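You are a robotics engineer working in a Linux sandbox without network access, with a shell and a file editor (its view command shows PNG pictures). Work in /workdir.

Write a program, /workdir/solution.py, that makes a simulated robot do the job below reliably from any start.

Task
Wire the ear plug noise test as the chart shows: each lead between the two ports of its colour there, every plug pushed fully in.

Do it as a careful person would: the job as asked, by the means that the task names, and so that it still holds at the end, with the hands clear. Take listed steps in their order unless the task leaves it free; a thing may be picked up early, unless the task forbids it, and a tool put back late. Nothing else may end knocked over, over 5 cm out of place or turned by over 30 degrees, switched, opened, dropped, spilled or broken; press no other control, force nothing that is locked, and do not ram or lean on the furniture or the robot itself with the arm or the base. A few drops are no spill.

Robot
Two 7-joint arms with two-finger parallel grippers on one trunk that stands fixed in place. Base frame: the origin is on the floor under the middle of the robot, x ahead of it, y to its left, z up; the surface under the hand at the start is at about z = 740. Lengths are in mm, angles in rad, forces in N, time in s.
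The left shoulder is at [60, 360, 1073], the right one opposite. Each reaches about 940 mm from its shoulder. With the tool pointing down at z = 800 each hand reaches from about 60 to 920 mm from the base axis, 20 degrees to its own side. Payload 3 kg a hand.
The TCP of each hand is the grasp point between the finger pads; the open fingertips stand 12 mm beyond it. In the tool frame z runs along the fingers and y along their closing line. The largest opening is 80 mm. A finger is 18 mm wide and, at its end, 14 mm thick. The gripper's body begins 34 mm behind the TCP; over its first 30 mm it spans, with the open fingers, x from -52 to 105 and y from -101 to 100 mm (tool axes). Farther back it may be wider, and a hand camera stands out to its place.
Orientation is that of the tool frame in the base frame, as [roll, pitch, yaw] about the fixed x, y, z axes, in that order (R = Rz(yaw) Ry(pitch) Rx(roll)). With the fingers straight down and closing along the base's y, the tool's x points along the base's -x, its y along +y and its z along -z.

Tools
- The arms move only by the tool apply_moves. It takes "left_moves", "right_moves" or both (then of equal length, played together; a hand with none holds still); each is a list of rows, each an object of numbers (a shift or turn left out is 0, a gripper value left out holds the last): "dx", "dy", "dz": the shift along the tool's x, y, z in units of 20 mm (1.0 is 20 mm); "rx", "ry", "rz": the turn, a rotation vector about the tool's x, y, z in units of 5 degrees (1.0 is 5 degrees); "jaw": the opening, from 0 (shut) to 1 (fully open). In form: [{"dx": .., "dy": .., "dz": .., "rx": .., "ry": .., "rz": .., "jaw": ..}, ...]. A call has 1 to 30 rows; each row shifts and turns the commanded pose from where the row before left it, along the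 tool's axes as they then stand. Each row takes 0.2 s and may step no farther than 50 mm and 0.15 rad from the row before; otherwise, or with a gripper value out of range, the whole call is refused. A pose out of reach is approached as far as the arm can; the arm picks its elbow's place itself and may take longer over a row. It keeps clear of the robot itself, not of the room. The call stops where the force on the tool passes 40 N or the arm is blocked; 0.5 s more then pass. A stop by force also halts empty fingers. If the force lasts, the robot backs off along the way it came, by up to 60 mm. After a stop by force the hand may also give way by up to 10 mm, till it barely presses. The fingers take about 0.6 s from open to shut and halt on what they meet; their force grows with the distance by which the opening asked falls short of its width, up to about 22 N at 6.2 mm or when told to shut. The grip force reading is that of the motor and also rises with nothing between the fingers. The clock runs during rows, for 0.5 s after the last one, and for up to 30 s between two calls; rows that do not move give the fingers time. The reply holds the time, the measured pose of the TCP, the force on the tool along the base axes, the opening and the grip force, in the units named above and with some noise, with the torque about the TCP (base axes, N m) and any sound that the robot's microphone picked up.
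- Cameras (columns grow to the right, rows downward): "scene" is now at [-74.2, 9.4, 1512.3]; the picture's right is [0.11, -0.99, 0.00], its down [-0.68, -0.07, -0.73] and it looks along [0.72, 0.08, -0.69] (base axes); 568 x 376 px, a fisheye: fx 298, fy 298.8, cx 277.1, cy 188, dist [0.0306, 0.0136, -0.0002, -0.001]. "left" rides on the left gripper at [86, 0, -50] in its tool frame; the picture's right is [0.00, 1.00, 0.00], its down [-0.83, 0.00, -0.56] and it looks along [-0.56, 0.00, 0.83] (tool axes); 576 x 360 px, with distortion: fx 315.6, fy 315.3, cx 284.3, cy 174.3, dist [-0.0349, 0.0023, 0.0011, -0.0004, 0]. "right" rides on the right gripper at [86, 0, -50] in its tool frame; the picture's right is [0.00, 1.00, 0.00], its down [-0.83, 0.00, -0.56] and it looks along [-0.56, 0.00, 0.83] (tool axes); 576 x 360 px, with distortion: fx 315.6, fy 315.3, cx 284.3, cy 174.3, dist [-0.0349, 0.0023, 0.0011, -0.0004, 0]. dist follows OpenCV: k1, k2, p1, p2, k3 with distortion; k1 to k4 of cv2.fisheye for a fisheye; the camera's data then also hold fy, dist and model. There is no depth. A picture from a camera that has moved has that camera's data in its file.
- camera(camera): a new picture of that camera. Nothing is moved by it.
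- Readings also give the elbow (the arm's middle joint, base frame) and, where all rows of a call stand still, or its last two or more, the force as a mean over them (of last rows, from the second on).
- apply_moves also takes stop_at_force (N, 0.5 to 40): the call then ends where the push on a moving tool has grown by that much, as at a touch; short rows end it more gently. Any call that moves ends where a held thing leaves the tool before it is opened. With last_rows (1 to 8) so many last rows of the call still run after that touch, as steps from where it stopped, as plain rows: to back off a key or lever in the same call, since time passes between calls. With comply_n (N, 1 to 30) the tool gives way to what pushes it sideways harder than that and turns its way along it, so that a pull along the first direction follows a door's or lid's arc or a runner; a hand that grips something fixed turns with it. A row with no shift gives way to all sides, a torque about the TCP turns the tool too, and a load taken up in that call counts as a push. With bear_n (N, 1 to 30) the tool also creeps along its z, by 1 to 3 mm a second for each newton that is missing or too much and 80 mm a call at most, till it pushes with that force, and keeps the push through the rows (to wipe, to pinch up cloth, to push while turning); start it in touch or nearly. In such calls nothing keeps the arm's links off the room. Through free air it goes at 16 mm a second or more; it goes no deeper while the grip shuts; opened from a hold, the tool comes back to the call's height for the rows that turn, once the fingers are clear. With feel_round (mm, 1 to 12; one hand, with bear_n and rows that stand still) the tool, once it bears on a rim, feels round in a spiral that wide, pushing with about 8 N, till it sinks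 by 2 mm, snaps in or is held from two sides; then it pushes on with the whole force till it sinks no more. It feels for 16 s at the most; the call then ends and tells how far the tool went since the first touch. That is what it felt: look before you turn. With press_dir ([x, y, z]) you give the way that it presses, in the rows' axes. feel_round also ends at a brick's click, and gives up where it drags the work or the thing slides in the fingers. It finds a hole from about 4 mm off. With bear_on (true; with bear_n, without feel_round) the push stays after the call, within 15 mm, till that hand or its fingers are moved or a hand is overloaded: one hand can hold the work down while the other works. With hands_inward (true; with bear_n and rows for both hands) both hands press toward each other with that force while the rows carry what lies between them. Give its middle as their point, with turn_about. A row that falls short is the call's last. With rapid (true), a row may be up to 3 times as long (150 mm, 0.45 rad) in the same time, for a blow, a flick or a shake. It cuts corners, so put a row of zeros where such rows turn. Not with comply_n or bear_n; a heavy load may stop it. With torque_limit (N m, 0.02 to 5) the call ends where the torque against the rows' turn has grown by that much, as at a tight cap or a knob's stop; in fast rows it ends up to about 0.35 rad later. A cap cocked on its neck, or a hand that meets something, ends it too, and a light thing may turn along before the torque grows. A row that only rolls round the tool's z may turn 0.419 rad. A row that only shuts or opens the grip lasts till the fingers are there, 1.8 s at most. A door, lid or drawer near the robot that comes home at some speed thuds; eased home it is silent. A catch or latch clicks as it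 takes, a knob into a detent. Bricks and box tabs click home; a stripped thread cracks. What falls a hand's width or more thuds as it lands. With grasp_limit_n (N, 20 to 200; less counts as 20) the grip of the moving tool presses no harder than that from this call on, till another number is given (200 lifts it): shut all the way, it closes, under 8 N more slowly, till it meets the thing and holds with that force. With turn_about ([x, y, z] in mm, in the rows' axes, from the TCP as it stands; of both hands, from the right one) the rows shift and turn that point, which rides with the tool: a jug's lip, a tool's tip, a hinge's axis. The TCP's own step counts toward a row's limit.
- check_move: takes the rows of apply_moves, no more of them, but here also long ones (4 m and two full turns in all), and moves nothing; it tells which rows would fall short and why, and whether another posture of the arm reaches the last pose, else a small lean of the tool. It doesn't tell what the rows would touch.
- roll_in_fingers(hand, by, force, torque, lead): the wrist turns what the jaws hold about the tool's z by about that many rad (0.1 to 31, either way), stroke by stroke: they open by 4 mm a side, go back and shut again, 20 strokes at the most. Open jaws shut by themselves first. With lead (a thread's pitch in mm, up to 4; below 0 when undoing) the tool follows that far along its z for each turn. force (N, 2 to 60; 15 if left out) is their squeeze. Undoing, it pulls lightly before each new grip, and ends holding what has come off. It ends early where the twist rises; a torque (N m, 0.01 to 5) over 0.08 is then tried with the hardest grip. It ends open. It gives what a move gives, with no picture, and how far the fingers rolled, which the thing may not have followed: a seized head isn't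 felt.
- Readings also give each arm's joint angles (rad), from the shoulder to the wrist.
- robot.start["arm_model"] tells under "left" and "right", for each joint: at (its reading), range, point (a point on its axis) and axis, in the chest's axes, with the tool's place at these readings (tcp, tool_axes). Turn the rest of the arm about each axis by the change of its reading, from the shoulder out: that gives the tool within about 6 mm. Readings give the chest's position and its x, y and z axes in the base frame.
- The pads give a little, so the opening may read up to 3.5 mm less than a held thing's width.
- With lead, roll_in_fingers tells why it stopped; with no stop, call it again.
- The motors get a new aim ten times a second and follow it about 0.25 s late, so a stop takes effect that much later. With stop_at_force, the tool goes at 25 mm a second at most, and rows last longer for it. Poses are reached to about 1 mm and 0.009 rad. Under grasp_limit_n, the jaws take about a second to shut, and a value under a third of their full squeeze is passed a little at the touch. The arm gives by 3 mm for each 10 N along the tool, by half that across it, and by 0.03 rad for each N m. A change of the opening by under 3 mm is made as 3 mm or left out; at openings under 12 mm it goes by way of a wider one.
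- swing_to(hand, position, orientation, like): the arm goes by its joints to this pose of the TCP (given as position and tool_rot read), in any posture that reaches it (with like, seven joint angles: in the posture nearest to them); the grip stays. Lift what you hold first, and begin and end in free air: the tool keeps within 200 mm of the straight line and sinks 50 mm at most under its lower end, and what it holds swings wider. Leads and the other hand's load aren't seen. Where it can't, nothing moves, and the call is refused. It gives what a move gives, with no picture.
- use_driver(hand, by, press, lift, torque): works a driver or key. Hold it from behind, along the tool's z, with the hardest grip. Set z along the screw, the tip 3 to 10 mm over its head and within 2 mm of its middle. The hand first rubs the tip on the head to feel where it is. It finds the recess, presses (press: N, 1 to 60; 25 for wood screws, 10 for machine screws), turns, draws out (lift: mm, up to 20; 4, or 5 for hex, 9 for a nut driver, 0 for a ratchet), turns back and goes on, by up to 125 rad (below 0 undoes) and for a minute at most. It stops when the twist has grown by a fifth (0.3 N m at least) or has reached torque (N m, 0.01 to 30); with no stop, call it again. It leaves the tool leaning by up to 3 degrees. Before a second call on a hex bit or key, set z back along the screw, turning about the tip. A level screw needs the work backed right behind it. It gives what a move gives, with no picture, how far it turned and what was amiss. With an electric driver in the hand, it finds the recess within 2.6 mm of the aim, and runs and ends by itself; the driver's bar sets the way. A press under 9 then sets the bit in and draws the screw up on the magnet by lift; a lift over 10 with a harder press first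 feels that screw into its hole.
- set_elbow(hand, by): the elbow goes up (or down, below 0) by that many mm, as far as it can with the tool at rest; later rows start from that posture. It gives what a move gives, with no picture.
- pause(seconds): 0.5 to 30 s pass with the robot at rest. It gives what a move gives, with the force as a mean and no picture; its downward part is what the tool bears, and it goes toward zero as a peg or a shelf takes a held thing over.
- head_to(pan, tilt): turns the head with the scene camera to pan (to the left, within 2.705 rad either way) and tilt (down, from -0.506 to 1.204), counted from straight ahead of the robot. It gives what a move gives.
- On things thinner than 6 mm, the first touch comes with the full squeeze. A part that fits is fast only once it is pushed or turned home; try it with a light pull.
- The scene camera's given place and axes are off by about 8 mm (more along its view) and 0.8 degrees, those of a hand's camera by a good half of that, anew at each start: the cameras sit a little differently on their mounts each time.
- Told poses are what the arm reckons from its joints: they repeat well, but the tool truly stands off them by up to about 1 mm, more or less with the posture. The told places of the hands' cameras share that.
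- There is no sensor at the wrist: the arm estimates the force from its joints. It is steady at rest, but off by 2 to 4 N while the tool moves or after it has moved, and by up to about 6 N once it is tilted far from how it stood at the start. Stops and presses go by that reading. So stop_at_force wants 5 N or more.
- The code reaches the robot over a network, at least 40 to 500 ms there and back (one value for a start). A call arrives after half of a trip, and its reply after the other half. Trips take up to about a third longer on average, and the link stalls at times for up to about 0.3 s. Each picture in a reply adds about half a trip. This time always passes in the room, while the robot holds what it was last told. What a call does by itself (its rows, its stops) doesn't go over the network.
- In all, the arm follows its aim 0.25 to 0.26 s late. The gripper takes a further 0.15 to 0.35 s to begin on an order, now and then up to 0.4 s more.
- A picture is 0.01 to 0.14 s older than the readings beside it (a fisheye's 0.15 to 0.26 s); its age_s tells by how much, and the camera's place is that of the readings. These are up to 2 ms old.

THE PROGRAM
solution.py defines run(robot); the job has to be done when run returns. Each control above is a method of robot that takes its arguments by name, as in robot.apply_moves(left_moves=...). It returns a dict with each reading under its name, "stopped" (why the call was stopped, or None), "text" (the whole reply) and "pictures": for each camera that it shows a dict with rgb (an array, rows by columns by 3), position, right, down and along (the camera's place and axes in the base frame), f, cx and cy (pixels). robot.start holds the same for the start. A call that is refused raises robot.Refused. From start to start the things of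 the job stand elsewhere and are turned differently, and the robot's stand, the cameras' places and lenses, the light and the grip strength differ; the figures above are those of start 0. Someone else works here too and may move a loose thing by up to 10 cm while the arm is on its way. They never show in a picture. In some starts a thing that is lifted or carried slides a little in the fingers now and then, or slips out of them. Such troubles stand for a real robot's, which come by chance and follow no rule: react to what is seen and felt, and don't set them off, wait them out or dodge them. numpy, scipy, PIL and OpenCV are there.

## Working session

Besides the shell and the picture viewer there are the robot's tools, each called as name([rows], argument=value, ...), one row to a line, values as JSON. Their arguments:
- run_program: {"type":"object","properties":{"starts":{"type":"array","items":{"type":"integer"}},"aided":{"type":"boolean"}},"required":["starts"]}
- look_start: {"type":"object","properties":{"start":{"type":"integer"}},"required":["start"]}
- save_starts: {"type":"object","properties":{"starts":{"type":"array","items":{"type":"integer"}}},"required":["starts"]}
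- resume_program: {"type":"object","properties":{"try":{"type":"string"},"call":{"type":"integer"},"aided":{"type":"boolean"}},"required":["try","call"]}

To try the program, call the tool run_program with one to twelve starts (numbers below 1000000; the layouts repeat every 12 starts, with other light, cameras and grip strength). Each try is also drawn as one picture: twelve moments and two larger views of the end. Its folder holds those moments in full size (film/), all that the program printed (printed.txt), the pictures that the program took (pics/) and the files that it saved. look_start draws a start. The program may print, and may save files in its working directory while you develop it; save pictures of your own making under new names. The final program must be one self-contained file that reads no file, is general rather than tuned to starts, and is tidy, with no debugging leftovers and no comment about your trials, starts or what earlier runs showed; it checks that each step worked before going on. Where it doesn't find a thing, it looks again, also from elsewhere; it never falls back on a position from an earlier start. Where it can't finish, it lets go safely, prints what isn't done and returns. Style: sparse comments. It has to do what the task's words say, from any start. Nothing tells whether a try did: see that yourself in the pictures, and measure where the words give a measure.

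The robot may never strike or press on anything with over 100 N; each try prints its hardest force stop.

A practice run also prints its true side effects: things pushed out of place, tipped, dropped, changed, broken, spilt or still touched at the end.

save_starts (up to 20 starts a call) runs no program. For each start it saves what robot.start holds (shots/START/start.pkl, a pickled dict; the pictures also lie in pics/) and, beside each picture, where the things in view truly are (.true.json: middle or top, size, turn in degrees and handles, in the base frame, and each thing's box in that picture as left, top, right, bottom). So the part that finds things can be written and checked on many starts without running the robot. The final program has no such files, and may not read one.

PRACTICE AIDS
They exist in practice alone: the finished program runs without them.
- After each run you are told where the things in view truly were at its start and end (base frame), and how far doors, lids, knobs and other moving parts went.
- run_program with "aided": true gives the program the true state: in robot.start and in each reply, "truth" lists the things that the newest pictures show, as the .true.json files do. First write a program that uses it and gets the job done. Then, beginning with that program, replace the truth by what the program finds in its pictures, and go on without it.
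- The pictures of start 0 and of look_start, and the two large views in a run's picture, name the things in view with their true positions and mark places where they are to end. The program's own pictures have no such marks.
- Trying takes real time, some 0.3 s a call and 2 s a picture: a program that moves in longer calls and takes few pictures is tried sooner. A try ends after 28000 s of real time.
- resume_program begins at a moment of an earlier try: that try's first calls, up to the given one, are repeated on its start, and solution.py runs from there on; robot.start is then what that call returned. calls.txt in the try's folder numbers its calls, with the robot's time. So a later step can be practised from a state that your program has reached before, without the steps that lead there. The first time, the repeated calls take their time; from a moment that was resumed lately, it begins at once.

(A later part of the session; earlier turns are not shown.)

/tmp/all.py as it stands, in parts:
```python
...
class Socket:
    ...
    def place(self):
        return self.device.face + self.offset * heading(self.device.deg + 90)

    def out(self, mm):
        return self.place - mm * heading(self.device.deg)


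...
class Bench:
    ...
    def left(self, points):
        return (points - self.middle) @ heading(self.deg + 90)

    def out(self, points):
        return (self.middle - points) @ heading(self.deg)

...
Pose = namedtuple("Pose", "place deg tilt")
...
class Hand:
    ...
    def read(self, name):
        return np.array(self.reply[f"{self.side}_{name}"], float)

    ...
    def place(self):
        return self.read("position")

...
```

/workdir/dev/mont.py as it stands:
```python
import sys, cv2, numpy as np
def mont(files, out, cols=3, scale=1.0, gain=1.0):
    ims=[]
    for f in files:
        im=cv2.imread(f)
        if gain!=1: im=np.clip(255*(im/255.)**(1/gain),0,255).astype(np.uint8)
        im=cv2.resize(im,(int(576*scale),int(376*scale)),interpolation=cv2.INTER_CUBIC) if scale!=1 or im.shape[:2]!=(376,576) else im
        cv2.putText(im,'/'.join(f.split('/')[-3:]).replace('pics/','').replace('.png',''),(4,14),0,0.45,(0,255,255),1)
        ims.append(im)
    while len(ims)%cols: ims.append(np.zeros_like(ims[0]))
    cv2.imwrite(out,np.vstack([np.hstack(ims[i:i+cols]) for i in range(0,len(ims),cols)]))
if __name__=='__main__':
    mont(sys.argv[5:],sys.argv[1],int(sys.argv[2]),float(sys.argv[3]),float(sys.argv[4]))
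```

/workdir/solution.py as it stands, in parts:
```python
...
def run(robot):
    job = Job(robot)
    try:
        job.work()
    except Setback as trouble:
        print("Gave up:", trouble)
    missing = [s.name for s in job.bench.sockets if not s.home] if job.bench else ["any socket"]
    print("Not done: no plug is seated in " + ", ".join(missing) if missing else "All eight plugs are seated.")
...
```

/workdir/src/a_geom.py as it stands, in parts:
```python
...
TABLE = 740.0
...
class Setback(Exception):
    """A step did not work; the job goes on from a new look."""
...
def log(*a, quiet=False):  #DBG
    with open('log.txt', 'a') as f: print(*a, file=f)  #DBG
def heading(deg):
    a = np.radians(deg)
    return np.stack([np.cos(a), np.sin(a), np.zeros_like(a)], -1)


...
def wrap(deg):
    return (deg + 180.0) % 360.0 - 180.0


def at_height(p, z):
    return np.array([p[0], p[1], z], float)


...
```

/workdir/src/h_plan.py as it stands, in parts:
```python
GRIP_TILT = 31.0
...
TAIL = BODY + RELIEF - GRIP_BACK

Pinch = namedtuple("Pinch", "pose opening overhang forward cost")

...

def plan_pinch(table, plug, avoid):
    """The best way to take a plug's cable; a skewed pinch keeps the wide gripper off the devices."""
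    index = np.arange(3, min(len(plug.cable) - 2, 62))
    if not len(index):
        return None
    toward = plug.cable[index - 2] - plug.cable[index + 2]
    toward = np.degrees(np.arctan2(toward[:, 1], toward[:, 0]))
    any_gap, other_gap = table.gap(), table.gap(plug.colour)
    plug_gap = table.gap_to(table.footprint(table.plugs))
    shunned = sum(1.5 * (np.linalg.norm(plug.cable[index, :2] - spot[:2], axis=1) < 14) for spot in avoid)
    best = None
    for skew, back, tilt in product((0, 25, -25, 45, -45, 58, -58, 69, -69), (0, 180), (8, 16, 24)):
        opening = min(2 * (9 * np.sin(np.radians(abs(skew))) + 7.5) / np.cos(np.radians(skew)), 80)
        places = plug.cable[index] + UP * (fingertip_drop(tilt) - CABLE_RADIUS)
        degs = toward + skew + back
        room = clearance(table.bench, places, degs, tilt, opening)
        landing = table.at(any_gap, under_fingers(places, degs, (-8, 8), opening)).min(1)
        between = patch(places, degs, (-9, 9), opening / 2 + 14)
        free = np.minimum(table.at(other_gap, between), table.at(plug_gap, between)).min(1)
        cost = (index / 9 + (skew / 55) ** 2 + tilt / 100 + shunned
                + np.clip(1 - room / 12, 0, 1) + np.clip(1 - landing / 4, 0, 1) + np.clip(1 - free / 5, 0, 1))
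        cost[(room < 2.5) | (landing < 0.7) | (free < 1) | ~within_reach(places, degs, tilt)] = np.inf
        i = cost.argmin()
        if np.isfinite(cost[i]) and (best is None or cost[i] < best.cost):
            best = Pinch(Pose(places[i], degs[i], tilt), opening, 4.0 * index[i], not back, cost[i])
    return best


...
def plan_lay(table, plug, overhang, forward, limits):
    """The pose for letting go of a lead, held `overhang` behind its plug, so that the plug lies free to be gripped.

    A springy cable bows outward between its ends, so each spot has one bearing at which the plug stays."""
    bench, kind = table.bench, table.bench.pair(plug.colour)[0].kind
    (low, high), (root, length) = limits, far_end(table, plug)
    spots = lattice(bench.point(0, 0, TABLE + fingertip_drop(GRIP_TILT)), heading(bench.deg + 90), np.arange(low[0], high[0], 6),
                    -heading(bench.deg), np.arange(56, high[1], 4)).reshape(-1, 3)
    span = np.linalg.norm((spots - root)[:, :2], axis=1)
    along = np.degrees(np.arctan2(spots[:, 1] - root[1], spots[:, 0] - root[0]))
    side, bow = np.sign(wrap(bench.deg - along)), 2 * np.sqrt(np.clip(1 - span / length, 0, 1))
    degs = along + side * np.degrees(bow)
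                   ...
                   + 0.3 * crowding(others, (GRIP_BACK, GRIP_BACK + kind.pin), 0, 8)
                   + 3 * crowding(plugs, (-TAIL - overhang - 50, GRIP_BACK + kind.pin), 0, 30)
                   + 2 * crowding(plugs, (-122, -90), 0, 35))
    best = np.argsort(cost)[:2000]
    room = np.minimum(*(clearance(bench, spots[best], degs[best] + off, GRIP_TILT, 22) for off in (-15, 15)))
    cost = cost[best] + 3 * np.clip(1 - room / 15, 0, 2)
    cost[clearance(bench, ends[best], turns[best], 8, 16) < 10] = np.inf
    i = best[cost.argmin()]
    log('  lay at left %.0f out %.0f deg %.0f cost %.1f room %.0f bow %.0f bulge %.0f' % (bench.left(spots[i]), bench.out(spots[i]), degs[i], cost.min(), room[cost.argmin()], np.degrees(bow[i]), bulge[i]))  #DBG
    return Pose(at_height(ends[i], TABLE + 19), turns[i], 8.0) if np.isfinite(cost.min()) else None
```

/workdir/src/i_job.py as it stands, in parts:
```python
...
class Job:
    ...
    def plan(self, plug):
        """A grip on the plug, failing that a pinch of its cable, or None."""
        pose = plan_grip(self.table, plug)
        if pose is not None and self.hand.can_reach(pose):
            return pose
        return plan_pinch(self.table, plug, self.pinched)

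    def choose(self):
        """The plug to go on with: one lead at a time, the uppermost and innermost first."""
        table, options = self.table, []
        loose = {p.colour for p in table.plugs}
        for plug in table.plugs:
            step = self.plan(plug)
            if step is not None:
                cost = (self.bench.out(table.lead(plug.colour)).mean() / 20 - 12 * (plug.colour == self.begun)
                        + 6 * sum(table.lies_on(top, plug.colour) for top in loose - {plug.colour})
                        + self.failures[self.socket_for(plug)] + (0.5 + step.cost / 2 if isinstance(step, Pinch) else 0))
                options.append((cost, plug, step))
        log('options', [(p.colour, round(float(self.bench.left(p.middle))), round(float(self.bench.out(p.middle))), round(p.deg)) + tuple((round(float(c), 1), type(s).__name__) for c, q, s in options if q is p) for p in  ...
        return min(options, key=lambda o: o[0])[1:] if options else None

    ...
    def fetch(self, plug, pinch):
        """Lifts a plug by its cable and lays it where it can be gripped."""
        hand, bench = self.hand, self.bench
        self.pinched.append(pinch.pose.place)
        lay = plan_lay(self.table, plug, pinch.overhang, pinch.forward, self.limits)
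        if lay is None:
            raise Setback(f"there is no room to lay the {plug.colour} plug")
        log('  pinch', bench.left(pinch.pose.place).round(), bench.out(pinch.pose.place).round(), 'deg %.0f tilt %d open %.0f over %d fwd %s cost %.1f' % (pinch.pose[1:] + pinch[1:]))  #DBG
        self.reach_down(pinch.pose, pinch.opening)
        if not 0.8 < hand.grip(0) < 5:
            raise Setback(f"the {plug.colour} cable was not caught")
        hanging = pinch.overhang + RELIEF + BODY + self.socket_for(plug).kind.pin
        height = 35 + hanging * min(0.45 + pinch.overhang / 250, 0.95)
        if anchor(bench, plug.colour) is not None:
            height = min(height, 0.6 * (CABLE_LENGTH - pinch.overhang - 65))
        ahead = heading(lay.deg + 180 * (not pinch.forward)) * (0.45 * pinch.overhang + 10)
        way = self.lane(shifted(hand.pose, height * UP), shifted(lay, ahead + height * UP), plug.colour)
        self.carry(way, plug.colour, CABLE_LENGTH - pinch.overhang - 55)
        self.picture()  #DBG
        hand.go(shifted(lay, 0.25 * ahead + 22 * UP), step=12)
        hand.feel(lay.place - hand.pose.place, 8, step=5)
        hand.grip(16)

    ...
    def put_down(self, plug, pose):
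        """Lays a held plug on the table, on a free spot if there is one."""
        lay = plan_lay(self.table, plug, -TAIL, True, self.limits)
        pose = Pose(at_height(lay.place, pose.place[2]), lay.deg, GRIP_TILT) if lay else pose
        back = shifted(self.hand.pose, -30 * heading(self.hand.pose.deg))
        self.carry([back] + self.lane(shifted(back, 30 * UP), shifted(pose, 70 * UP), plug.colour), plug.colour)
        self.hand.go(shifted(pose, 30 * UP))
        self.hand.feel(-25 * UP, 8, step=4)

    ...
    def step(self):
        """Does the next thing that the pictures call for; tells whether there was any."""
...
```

View /tmp/m.png

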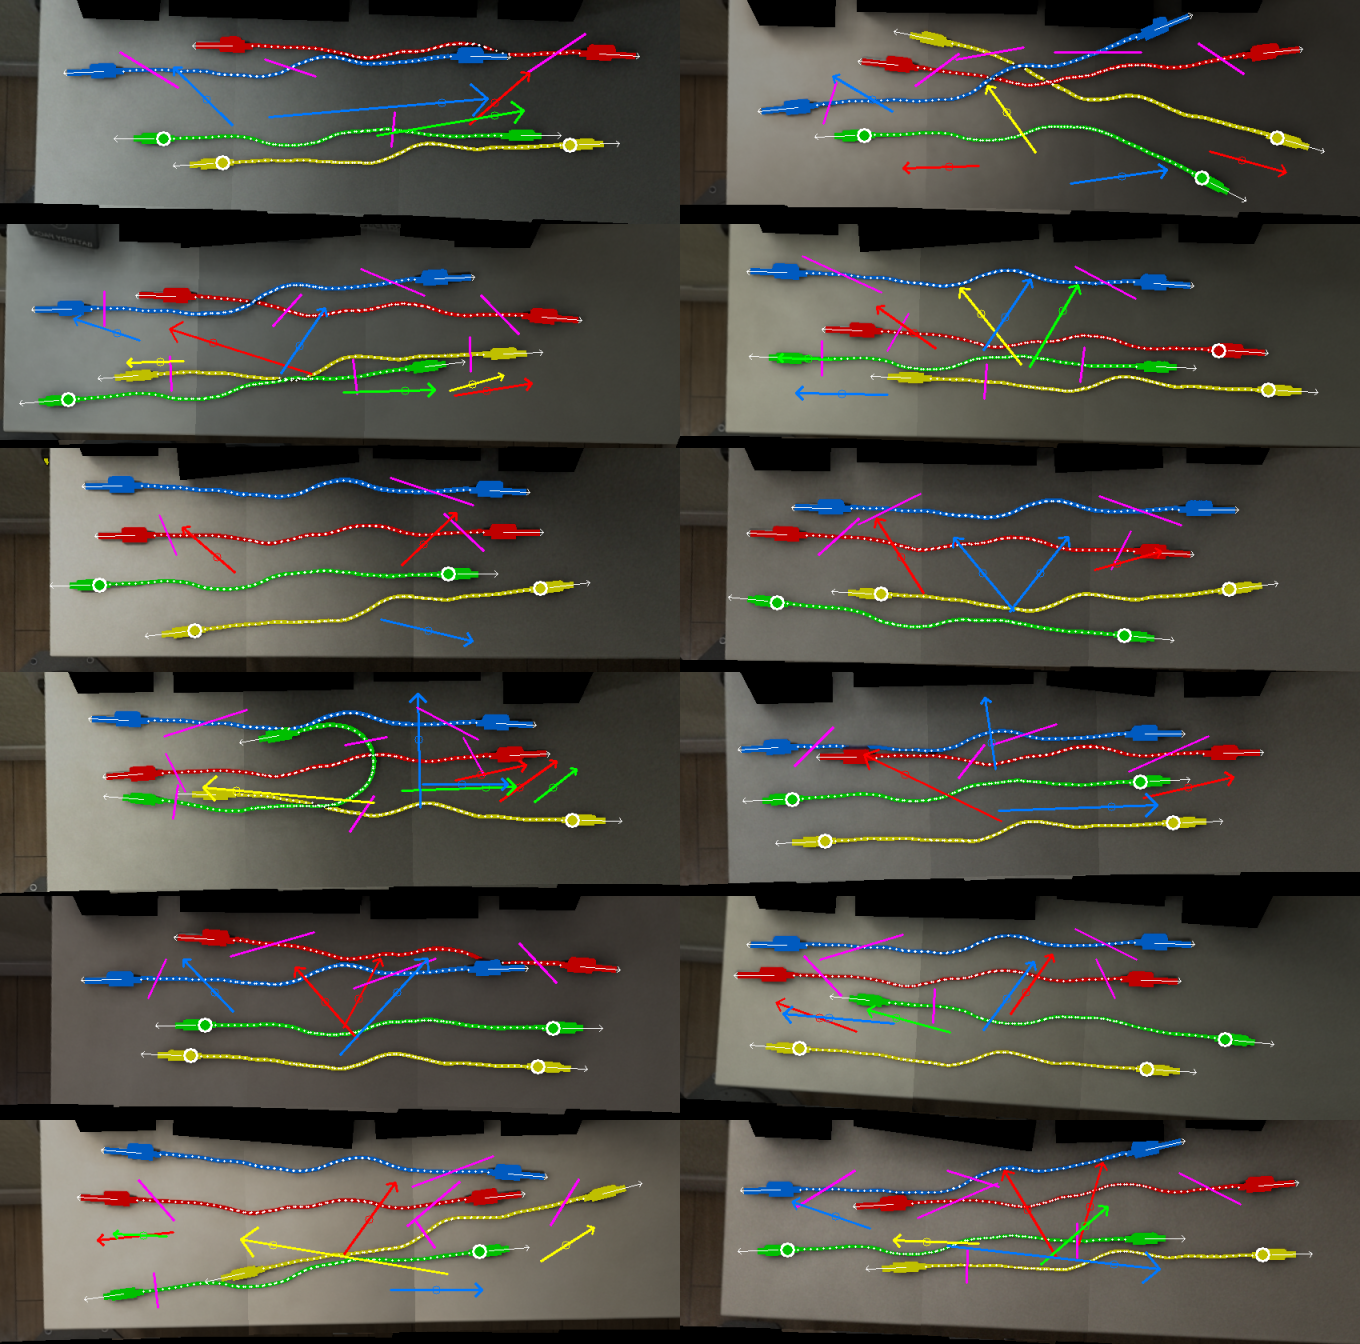

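```bash
cd /workdir && python3 - <<'EOF'
def sub(f,a,b,n=1):
    s=open(f).read(); assert s.count(a)>=1,(f,a); open(f,'w').write(s.replace(a,b) if n==0 else s.replace(a,b,n))
f='src/h_plan.py'
sub(f,'Pinch = namedtuple("Pinch", "pose opening overhang forward cost")','Pinch = namedtuple("Pinch", "pose opening overhang forward cost lay", defaults=[None])')
sub(f,'def plan_pinch(table, plug, avoid):','def plan_pinch(table, plug, forward, avoid):')
sub(f,'for skew, back, tilt in product((0, 25, -25, 45, -45, 58, -58, 69, -69), (0, 180), (8, 16, 24)):','for skew, tilt in product((0, 25, -25, 45, -45, 58, -58, 69, -69), (8, 16, 24)):')
sub(f,'degs = toward + skew + back','degs = toward + skew + (0 if forward else 180)')
sub(f,'4.0 * index[i], not back, cost[i])','4.0 * index[i], forward, cost[i])')
sub(f,'''so that the plug lies free to be gripped.

''','''so that the plug lies free; and its cost.

''')
sub(f,"""    log('  lay at left %.0f out %.0f deg %.0f cost %.1f room %.0f bow %.0f bulge %.0f' % (bench.left(spots[i]), bench.out(spots[i]), degs[i], cost.min(), room[cost.argmin()], np.degrees(bow[i]), bulge[i]))  #DBG
    return Pose(at_height(ends[i], TABLE + 19), turns[i], 8.0) if np.isfinite(cost.min()) else None
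""","""    return Pose(at_height(ends[i], TABLE + 19), turns[i], 8.0), cost.min()


def plan_fetch(table, plug, avoid, limits):
    \"\"\"The best pinch of a plug's cable together with the place to lay it, or None.\"\"\"
    options = []
    for forward in (True, False):
        pinch = plan_pinch(table, plug, forward, avoid)
        if pinch is not None:
            lay, cost = plan_lay(table, plug, pinch.overhang, forward, limits)
            options.append(pinch._replace(lay=lay, cost=pinch.cost + cost))
    return min((o for o in options if np.isfinite(o.cost)), key=lambda o: o.cost, default=None)
""")
f='src/i_job.py'
sub(f,'return plan_pinch(self.table, plug, self.pinched)','return plan_fetch(self.table, plug, self.pinched, self.limits)')
sub(f,'''        hand, bench = self.hand, self.bench
        self.pinched.append(pinch.pose.place)
        lay = plan_lay(self.table, plug, pinch.overhang, pinch.forward, self.limits)
        if lay is None:
            raise Setback(f"there is no room to lay the {plug.colour} plug")
''','''        hand, bench, lay = self.hand, self.bench, pinch.lay
        self.pinched.append(pinch.pose.place)
        d = lay.deg + 180 * (not pinch.forward); q = lay.place + (pinch.overhang + 25) * heading(d); log('  lay', plug.colour, 'at (%.0f, %.0f, %.0f)' % (bench.left(q), bench.out(q), wrap(d)))  #DBG
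''')
sub(f,"pinch.pose[1:] + pinch[1:]","pinch.pose[1:] + pinch[1:5]")
sub(f,'''        lay = plan_lay(self.table, plug, -TAIL, True, self.limits)
        pose = Pose(at_height(lay.place, pose.place[2]), lay.deg, GRIP_TILT) if lay else pose
''','''        lay, cost = plan_lay(self.table, plug, -TAIL, True, self.limits)
        if cost < 5:
            pose = Pose(at_height(lay.place, pose.place[2]), lay.deg, GRIP_TILT)
''')
sub(f,'(0.5 + step.cost / 2 if','(1 + step.cost / 3 if')
EOF
python3 dev/build.py && cat > dev/sum.py <<'EOF'
import sys,glob,re
for d in sys.argv[1:]:
    for r in sorted(glob.glob('/workdir/runs/%s*'%d)):
        print('==',r.split('/')[-1])
        for l in open(r+'/log.txt'):
            l=l.rstrip().replace('np.float64','')
            if l.startswith('   play') and ('40 N' in l or 'blocked' in l): print(l[:260])
            elif l.startswith('   swing refused'): print(l[:200])
            elif l.startswith(('   play','  picture','   swing','  inspect ','MAP','  down')) and 'closer' not in l: continue
            else: print(re.sub(r' +',' ',l).replace("'",'')[:330])
        print(open(r+'/printed.txt').read()[-700:])
EOF
```

```text
1270 lines
```

run_program(starts=[5,0])

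```text
start 5: the program ran to its end; ended at 748 s after 665 calls; force stops 0; side effects: none; picture: runs/015_start5/film.png
truly, at the start (base frame, mm): yellow lead middle [578.0, 261.0, 743.0]; yellow plug middle [754.0, 411.0, 746.0], turned -51.0 degrees; yellow plug middle [416.0, 95.0, 746.0], turned 134.0 degrees; blue lead middle [620.0, 146.0, 743.0]; blue plug middle [792.0, 312.0, 747.0], turned 134.0 degrees; blue plug middle [448.0, -23.0, 747.0], turned -45.0 degrees; red lead middle [550.0, 137.0, 743.0]; red plug middle [715.0, 312.0, 747.0], turned 133.0 degrees; red plug middle [386.0, -37.0, 747.0], turned -20.0 degrees; green lead middle [466.0, 190.0, 743.0]; green plug middle [617.0, 363.0, 746.0], turned -41.0 degrees; green plug middle [318.0, 14.0, 746.0], turned 140.0 degrees; battery pack middle [497.0, -120.0, 784.0], turned -130.0 degrees; level meter middle [638.0, 5.0, 799.0], turned -135.0 degrees; wiring chart middle [775.0, -24.0, 934.0], turned -135.0 degrees
truly, at the end (base frame, mm): yellow lead middle [640.0, 268.0, 752.0]; yellow plug middle [844.0, 290.0, 779.0], turned -112.0 degrees; yellow plug middle [456.0, 136.0, 746.0], turned 136.0 degrees; blue lead middle [603.0, 229.0, 765.0]; blue plug middle [760.0, 213.0, 780.0], turned -139.0 degrees; blue plug middle [616.0, 64.0, 780.0], turned -135.0 degrees; red lead middle [553.0, 198.0, 752.0]; red plug middle [730.0, 306.0, 748.0], turned -77.0 degrees; red plug middle [578.0, 28.0, 780.0], turned -136.0 degrees; green lead middle [399.0, 38.0, 758.0]; green plug middle [534.0, -1.0, 779.0], turned -124.0 degrees; green plug middle [446.0, -75.0, 780.0], turned 84.0 degrees; test ear block middle [774.0, 152.0, 787.0], turned -139.0 degrees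; tone speaker middle [888.0, 245.0, 816.0], turned -135.0 degrees; wiring chart middle [775.0, -24.0, 934.0], turned -135.0 degrees; level meter middle [639.0, 5.0, 799.0], turned -135.0 degrees
Setback: the hand did not get to where it was sent
Setback: the hand did not get to where it was sent
Setback: the hand did not get to where it was sent
Setback: the hand did not get to where it was sent
Setback: the hand did not get to where it was sent
Setback: the hand did not get to where it was sent
Setback: the hand did not get to where it was sent
Setback: the hand did not get to where it was sent
Setback: the hand did not get to where it was sent
Setback: the hand did not get to where it was sent
Setback: the hand did not get to where it was sent
Setback: the fingers have no room at the red lead
Setback: the fingers have no room at the red lead
Setback: the fingers have no room at the red lead
Setback: the fingers have no room at the red lead
Setback: the fingers have no room at the red lead
Setback: the fingers have no room at the red lead
Setback: the fingers have no room at the red lead
Setback: the fingers have no room at the red lead
Setback: the fingers have no room at the red lead
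Setback: the fingers have no room at the red lead
Setback: the fingers have no room at the red lead
Setback: the fingers have no room at the red lead
Setback: the fingers have no room at the red lead
Setback: the fingers have no room at the red lead
Not done: no plug is seated in test ears RIGHT, level meter TONE

start 0: the program ran to its end; ended at 1990 s after 1533 calls; force stops 1, the hardest at 40 N; side effects: none; picture: runs/015_start0/film.png
truly, at the start (base frame, mm): yellow lead middle [608.0, 286.0, 743.0]; yellow plug middle [785.0, 436.0, 746.0], turned -47.0 degrees; yellow plug middle [431.0, 136.0, 746.0], turned 126.0 degrees; blue lead middle [584.0, 114.0, 743.0]; blue plug middle [767.0, 268.0, 747.0], turned 130.0 degrees; blue plug middle [404.0, -45.0, 747.0], turned -49.0 degrees; red lead middle [714.0, 208.0, 743.0]; red plug middle [885.0, 376.0, 747.0], turned 134.0 degrees; red plug middle [542.0, 40.0, 747.0], turned -45.0 degrees; green lead middle [569.0, 220.0, 743.0]; green plug middle [738.0, 377.0, 746.0], turned -47.0 degrees; green plug middle [400.0, 65.0, 746.0], turned 132.0 degrees; battery pack middle [511.0, -115.0, 784.0], turned -138.0 degrees; level meter middle [638.0, 6.0, 799.0], turned -135.0 degrees; wiring chart middle [771.0, -34.0, 934.0], turned -136.0 degrees
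truly, at the end (base frame, mm): yellow lead middle [605.0, 289.0, 743.0]; yellow plug middle [431.0, 137.0, 746.0], turned 129.0 degrees; blue lead middle [555.0, 133.0, 743.0]; blue plug middle [724.0, 296.0, 748.0], turned 112.0 degrees; blue plug middle [400.0, -49.0, 748.0], turned -47.0 degrees; red lead middle [626.0, 259.0, 785.0]; red plug middle [600.0, 178.0, 782.0], turned -109.0 degrees; red plug middle [558.0, 247.0, 748.0], turned 106.0 degrees; green lead middle [569.0, 220.0, 743.0]; green plug middle [738.0, 376.0, 746.0], turned -9.0 degrees; green plug middle [401.0, 64.0, 746.0], turned 121.0 degrees; tone speaker middle [886.0, 247.0, 816.0], turned -136.0 degrees; test ear block middle [663.0, 189.0, 789.0], turned -108.0 degrees; wiring chart middle [771.0, -34.0, 934.0], turned -136.0 degrees; level meter middle [609.0, -9.0, 799.0], turned -129.0 degrees
Setback: the red cable was not caught
Setback: the hand did not get to where it was sent
Setback: not all sockets were found
Setback: not all sockets were found
Setback: not all sockets were found
Setback: not all sockets were found
Setback: not all sockets were found
Setback: not all sockets were found
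Setback: not all sockets were found
Setback: not all sockets were found
Setback: not all sockets were found
Setback: not all sockets were found
Setback: not all sockets were found
Setback: not all sockets were found
Setback: not all sockets were found
Setback: not all sockets were found
Setback: not all sockets were found
Setback: not all sockets were found
Setback: not all sockets were found
Setback: not all sockets were found
Setback: not all sockets were found
Setback: not all sockets were found
Setback: not all sockets were found
Setback: not all sockets were found
Setback: not all sockets were found
Setback: not all sockets were found
Setback: not all sockets were found
Setback: not all sockets were found
Setback: not all sockets were found
Setback: not all sockets were found
Setback: not all sockets were found
Setback: not all sockets were found
Setback: not all sockets were found
Setback: not all sockets were found
Setback: not all sockets were found
Setback: not all sockets were found
Not done: no plug is seated in speaker INPUT, test ears LEFT, level meter TONE, level meter LEFT, level meter RIGHT, level meter POWER, battery pack POWER
```

```bash
cd /workdir; python3 dev/sum.py 015_start0 | head -40; python3 dev/mont.py /tmp/m.png 3 1 1.2 runs/015_start0/map0*.jpg; ls runs/015_start0/map*
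```

```text
== 015_start0
sockets [4, 6, 5, 4, 5, 4, 4, 3] mount [-2.73716, 1.62456, 10.3105, -0.00667, -0.00495, -0.00014]
 speaker [851.6 281.3 780.4] -45.7
 test ears [752.8 180.6 780.5] -45.2
 battery pack [474.9 -73.8 780.4] -47.2
 level meter [600.6 42.8 780.4] -45.0
options [(red, 338, 47, 44, (4.3, Pinch)), (red, -121, 36, -136), (yellow, 314, 160, 40, (8.6, Pose)), (yellow, -145, 183, -140, (8.6, Pose)), (green, 241, 149, 43, (9.9, Pinch)), (green, -218, 152, -138, (7.5, Pose)), (blue, 177, 50, 44, (7.3, Pinch)), (blue, -281, 69, -140, (5.2, Pinch))]
 lay red at (217, 100, 2)
 pinch 285.0 46.0 deg 279 tilt 24 open 57 over 28 fwd False cost 3.4
options [(red, 241, 103, 1, (-8.5, Pose)), (red, -178, 24, -146, (-4.5, Pinch)), (yellow, 314, 160, 40, (8.6, Pose)), (yellow, -144, 184, -140, (8.6, Pose)), (green, -218, 152, -138, (7.5, Pose)), (green, 241, 149, 41, (10.9, Pinch)), (blue, 178, 52, 41, (11.5, Pinch)), (blue, -281, 70, -140, (11.2, Pinch))]
 grip red [758.7 342.1 754.9] 1 -> test ears RIGHT
 held [-0.4 0.7 -0.1] 0.60
 ring off left 0.11 up 0.27 like 0.97 score 1.00
 poke 0 depth 6.9 side -0.0 up -0.7
 push [ 1.2 0.4 -0.2] snap F [-8.5 3.1 3.2]
options [(red, -214, 6, -133, (-4.7, Pinch)), (yellow, 314, 160, 41, (8.6, Pose)), (yellow, -145, 183, -139, (8.6, Pose)), (green, 241, 148, 41, (9.9, Pinch)), (green, -218, 152, -138, (7.5, Pose)), (blue, -281, 70, -141, (11.2, Pinch)), (blue, 178, 51, 39, (12.8, Pinch))]
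 lay red at (66, 93, -104)
 pinch -57.0 50.0 deg -63 tilt 24 open 25 over 144 fwd True cost 9.5
options [(red, 66, 97, -104, (-4.0, Pose)), (yellow, 314, 160, 39, (14.6, Pose)), (yellow, -144, 184, -140, (14.6, Pose)), (green, 240, 148, 42), (green, -218, 152, -138, (7.5, Pose)), (blue, 178, 52, 42, (14.0, Pinch)), (blue, -281, 70, -141, (11.2, Pinch))]
 lay red at (-2, 109, -74)
 pinch 112.0 123.0 deg -51 tilt 8 open 57 over 28 fwd True cost 3.5
options [(red, 51, 76, -27, (-1.1, Pinch)), (yellow, 314, 160, 40, (14.6, Pose)), (yellow, -144, 183, -140, (14.6, Pose)), (green, 241, 148, 41, (15.9, Pinch)), (green, -218, 152, -138, (13.5, Pose)), (blue, 178, 51, 44, (13.2, Pinch)), (blue, -281, 70, -141, (11.2, Pinch))]
 lay red at (-2, 114, -77)
 pinch 42.0 115.0 deg -26 tilt 8 open 25 over 16 fwd True cost 2.4
SETBACK the red cable was not caught
options [(red, 61, 79, -17, (-2.2, Pose)), (yellow, 314, 160, 40, (14.6, Pose)), (yellow, -144, 184, -140, (14.6, Pose)), (green, -218, 152, -137, (13.5, Pose)), (green, 240, 148, 41, (15.9, Pinch)), (blue, 178, 50, 46, (12.8, Pinch)), (blue, -281, 70, -140, (11.1, Pinch))]
 grip red [644.3 203.5 754.9] -13 -> level meter RIGHT
 held [1.2 0.2 1.9] 0.53
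 held [-0.4 0.2 1.3] 0.47
 held [ 0.8 -0.5 1.6] 0.50
 trouble with plug in hand: the level meter RIGHT socket is not where it was
   play 1 {} [581.9 193.5 797.7] F [ 2.1 -0.2  1.3] op 13.9 q [-0.9  1.   0.9  2.3 -0.8  0.2 -0.8]  stopped in row 1 (left hand): the force on the tool passed its limit at 40 N (the readings are from after the stop); the commanded pose is now the measured one
SETBACK the hand did not get to where it was sent
sockets [3, 3, 3, 3, 2, 2] mount [-2.73716, 1.62456, 10.3105, -0.00667, -0.00495, -0.00014]
sockets [6, 6, 7, 6, 5, 4] mount [-2.73716, 1.62456, 10.3105, -0.00667, -0.00495, -0.00014]
sockets [8, 8, 10, 9, 8, 6] mount [-2.73716, 1.62456, 10.3105, -0.00667, -0.00495, -0.00014]
SETBACK not all sockets were found
sockets [2, 3, 3, 3, 3] mount [-2.73716, 1.62456, 10.3105, -0.00667, -0.00495, -0.00014]
sockets [5, 6, 7, 6, 6, 3] mount [-2.73716, 1.62456, 10.3105, -0.00667, -0.00495, -0.00014]
sockets [7, 8, 11, 9, 9, 5] mount [-2.73716, 1.62456, 10.3105, -0.00667, -0.00495, -0.00014]
runs/015_start0/map01_survey.jpg
runs/015_start0/map02_close.jpg
runs/015_start0/map03_survey.jpg
runs/015_start0/map04_close.jpg
runs/015_start0/map05_survey.jpg
runs/015_start0/map06_close.jpg
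runs/015_start0/map07_survey.jpg
runs/015_start0/map08_close.jpg
runs/015_start0/map09_survey.jpg
runs/015_start0/map10_close.jpg
runs/015_start0/map11_survey.jpg
runs/015_start0/map12_close.jpg
```

View /workdir/runs/015_start0/film.png

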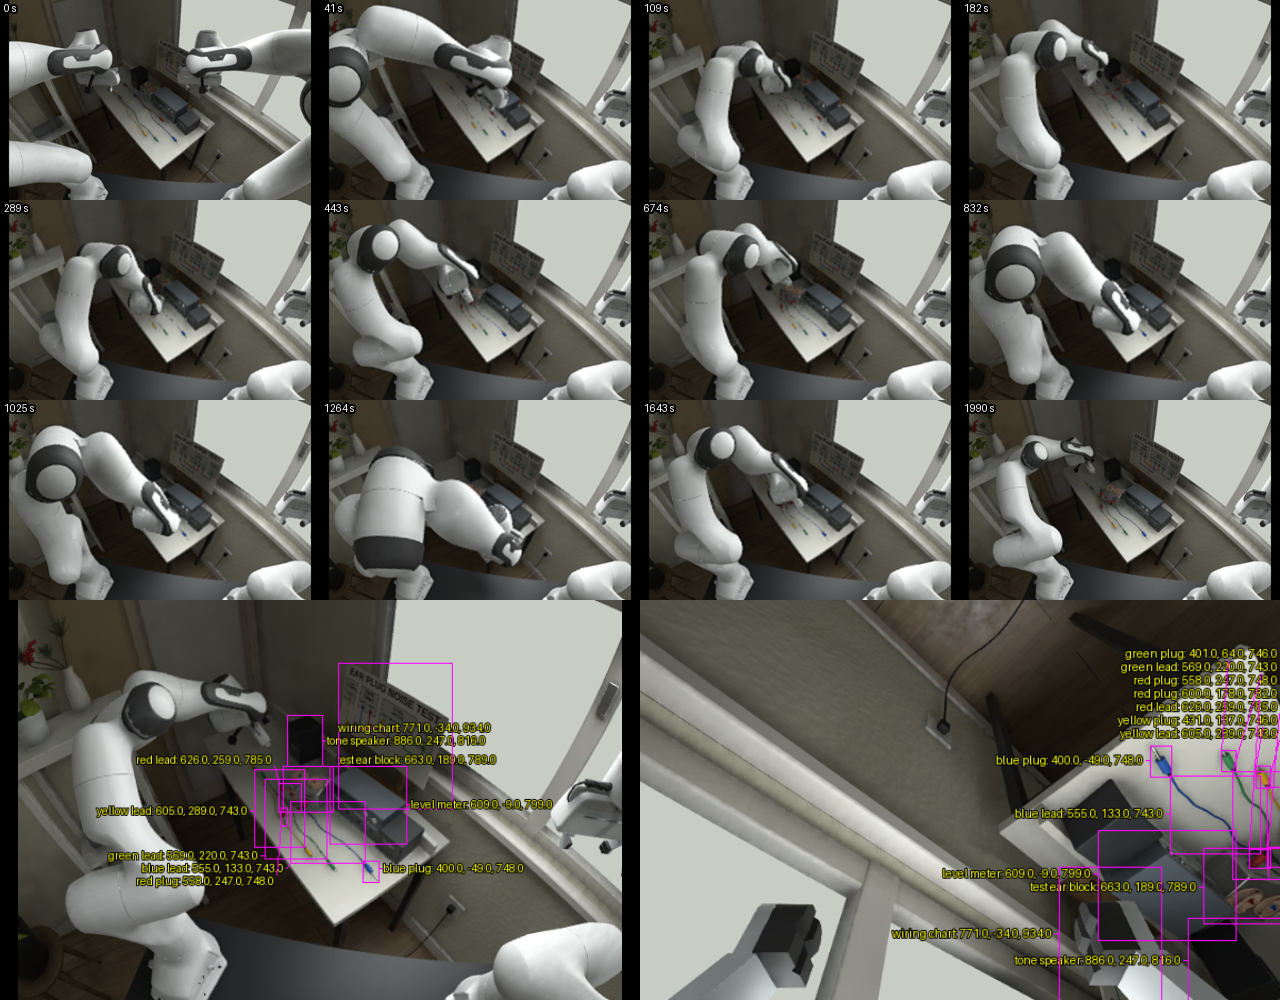

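```bash
cd /workdir && grep -n "grip red \[644" -A28 runs/015_start0/log.txt | cut -c1-170; cat > dev/pics.py <<'EOF'
import sys,glob,subprocess
# pics.py run cols scale gain n...
r=glob.glob('/workdir/runs/%s*'%sys.argv[1])[0]
fs=[f for f in sorted(glob.glob(r+'/pics/*.png'),key=lambda f:int(f.split('/')[-1].split('_')[0])) if not f.split('/')[-1].startswith('000')]
sel=[fs[int(a)-1] if a.isdigit() else glob.glob(r+'/map%02d*'%int(a[1:]))[0] for a in sys.argv[5:]]
subprocess.run(['python3','/workdir/dev/mont.py','/tmp/m.png']+sys.argv[2:5]+sel)
EOF
ls -la --time-style=full-iso runs/015_start0/pics | sed -n '4p;$p' | cut -c30-; ls -la --time-style=full-iso runs/015_start5/pics | sed -n '4p;$p' | cut -c30-;  ls -ld --time-style=full-iso runs/01[345]* solution.py; ls runs/015_start0/pics | grep -c png
```

```text
199:  grip red [644.3 203.5 754.9] -13 -> level meter RIGHT
200-   play 3 {} [644.2 203.8 844.5] F [3.9 0.6 2. ] op 22.4 q [ 0.3  0.5  0.   2.3  0.2 -0.2 -0.2]  
201-   play 1 {} [644.  203.6 799.4] F [4.  0.1 1.7] op 22.4 q [ 0.3  0.6  0.1  2.3  0.2 -0.3 -0.2]  
202-   play 3 {'stop_at_force': 9} [643.7 203.9 776.7] F [1.7 0.4 1.7] op 22.4 q [ 0.2  0.7  0.1  2.2  0.2 -0.3 -0.2]  
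203-   play 1 {} [644.1 203.6 774.8] F [ 1.6 -0.1  3.6] op 22.4 q [ 0.2  0.7  0.1  2.2  0.2 -0.3 -0.2]  
204-   play 16 {'stop_at_force': 6} [643.7 203.7 755.1] F [2.1 1.1 7.3] op 22.4 q [ 0.2  0.7  0.1  2.2  0.2 -0.4 -0.2]  
205-  down: off [-0.6  0.2  0.2]
206-   play 1 {} [643.4 203.5 755.1] F [1.2 0.4 6.5] op 13.9 q [ 0.2  0.7  0.1  2.2  0.2 -0.4 -0.2]  
207-  picture 43 left
208-   play 15 {} [512.6 105.7 830.1] F [17.5 13.  -7.8] op 14.3 q [ 0.1  0.4  0.4  2.6 -0.2 -0.3 -0.2]  
209-   play 1 {} [507.  100.3 832.4] F [20.2 11.3 -8.9] op 14.3 q [ 0.1  0.4  0.4  2.6 -0.2 -0.4 -0.2]  
210-   play 1 {} [504.9  98.4 819.4] F [14.1  8.5 -2.9] op 14.3 q [ 0.1  0.5  0.4  2.6 -0.2 -0.4 -0.3]  
211-   play 1 {} [505.   98.6 817.9] F [ 9.6  5.5 -2.8] op 14.3 q [ 0.1  0.5  0.4  2.6 -0.2 -0.4 -0.3]  
212-  picture 44 left
213-  held [1.2 0.2 1.9] 0.53
214-   play 1 {} [512.5 107.4 818.7] F [ 0.8 -1.3 -0.2] op 13.9 q [ 0.   0.5  0.4  2.6 -0.2 -0.4 -0.3]  
215-   play 1 {} [518.6 111.2 817.4] F [ 0.  -0.7  0.1] op 13.9 q [ 0.   0.5  0.4  2.6 -0.2 -0.4 -0.3]  
216-  picture 45 left
217-  held [-0.4  0.2  1.3] 0.47
218-   play 1 {} [502.   94.2 815.4] F [17.8 11.4 -5.7] op 14.3 q [ 0.1  0.5  0.3  2.6 -0.1 -0.4 -0.3]  
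219-   play 1 {} [496.6  89.4 817.9] F [21.5 12.1 -7.1] op 14.3 q [ 0.2  0.5  0.3  2.6 -0.1 -0.4 -0.3]  
220-  picture 46 left
221-  held [ 0.8 -0.5  1.6] 0.50
222-  trouble with plug in hand: the level meter RIGHT socket is not where it was
223-  picture 47 left
224-   play 13 {} [577.8 188.4 828.4] F [1.4 1.  0.3] op 13.9 q [-0.9  0.9  1.   2.3 -0.8  0.3 -0.8]  
225-   play 1 {} [583.  194.5 825.1] F [ 1.8 -0.9  1.5] op 13.9 q [-1.   0.9  1.   2.3 -0.8  0.3 -0.8]  
226-   play 1 {} [581.9 193.5 797.7] F [ 2.1 -0.2  1.3] op 13.9 q [-0.9  1.   0.9  2.3 -0.8  0.2 -0.8]  stopped in row 1 (left hand): the force on the tool passed its lim
227-SETBACK the hand did not get to where it was sent
68 1970-01-01 00:00:00.000000000 +0000 000_left.json
57 1970-01-01 00:00:00.000000000 +0000 998_left.png
73 1970-01-01 00:00:00.000000000 +0000 000_left.json
69 1970-01-01 00:00:00.000000000 +0000 717_left.png
drwxr-xr-x 4 agent agent  4096 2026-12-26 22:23:21.179458944 +0000 runs/013_start5
drwxr-xr-x 3 agent agent  4096 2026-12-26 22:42:40.759514379 +0000 runs/014_start5
drwxr-xr-x 4 agent agent  4096 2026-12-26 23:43:01.271687462 +0000 runs/015_start0
drwxr-xr-x 4 agent agent  4096 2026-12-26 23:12:45.923600677 +0000 runs/015_start5
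-rw-r--r-- 1 agent agent 65051 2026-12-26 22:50:01.371214825 +0000 solution.py
697
```

```bash
cd /workdir && python3 dev/pics.py 015_start0 3 0.95 1.3 m5 m7 m9 m11 m12 43 44 46 47 48 49 50
```

```text
(no output)
```

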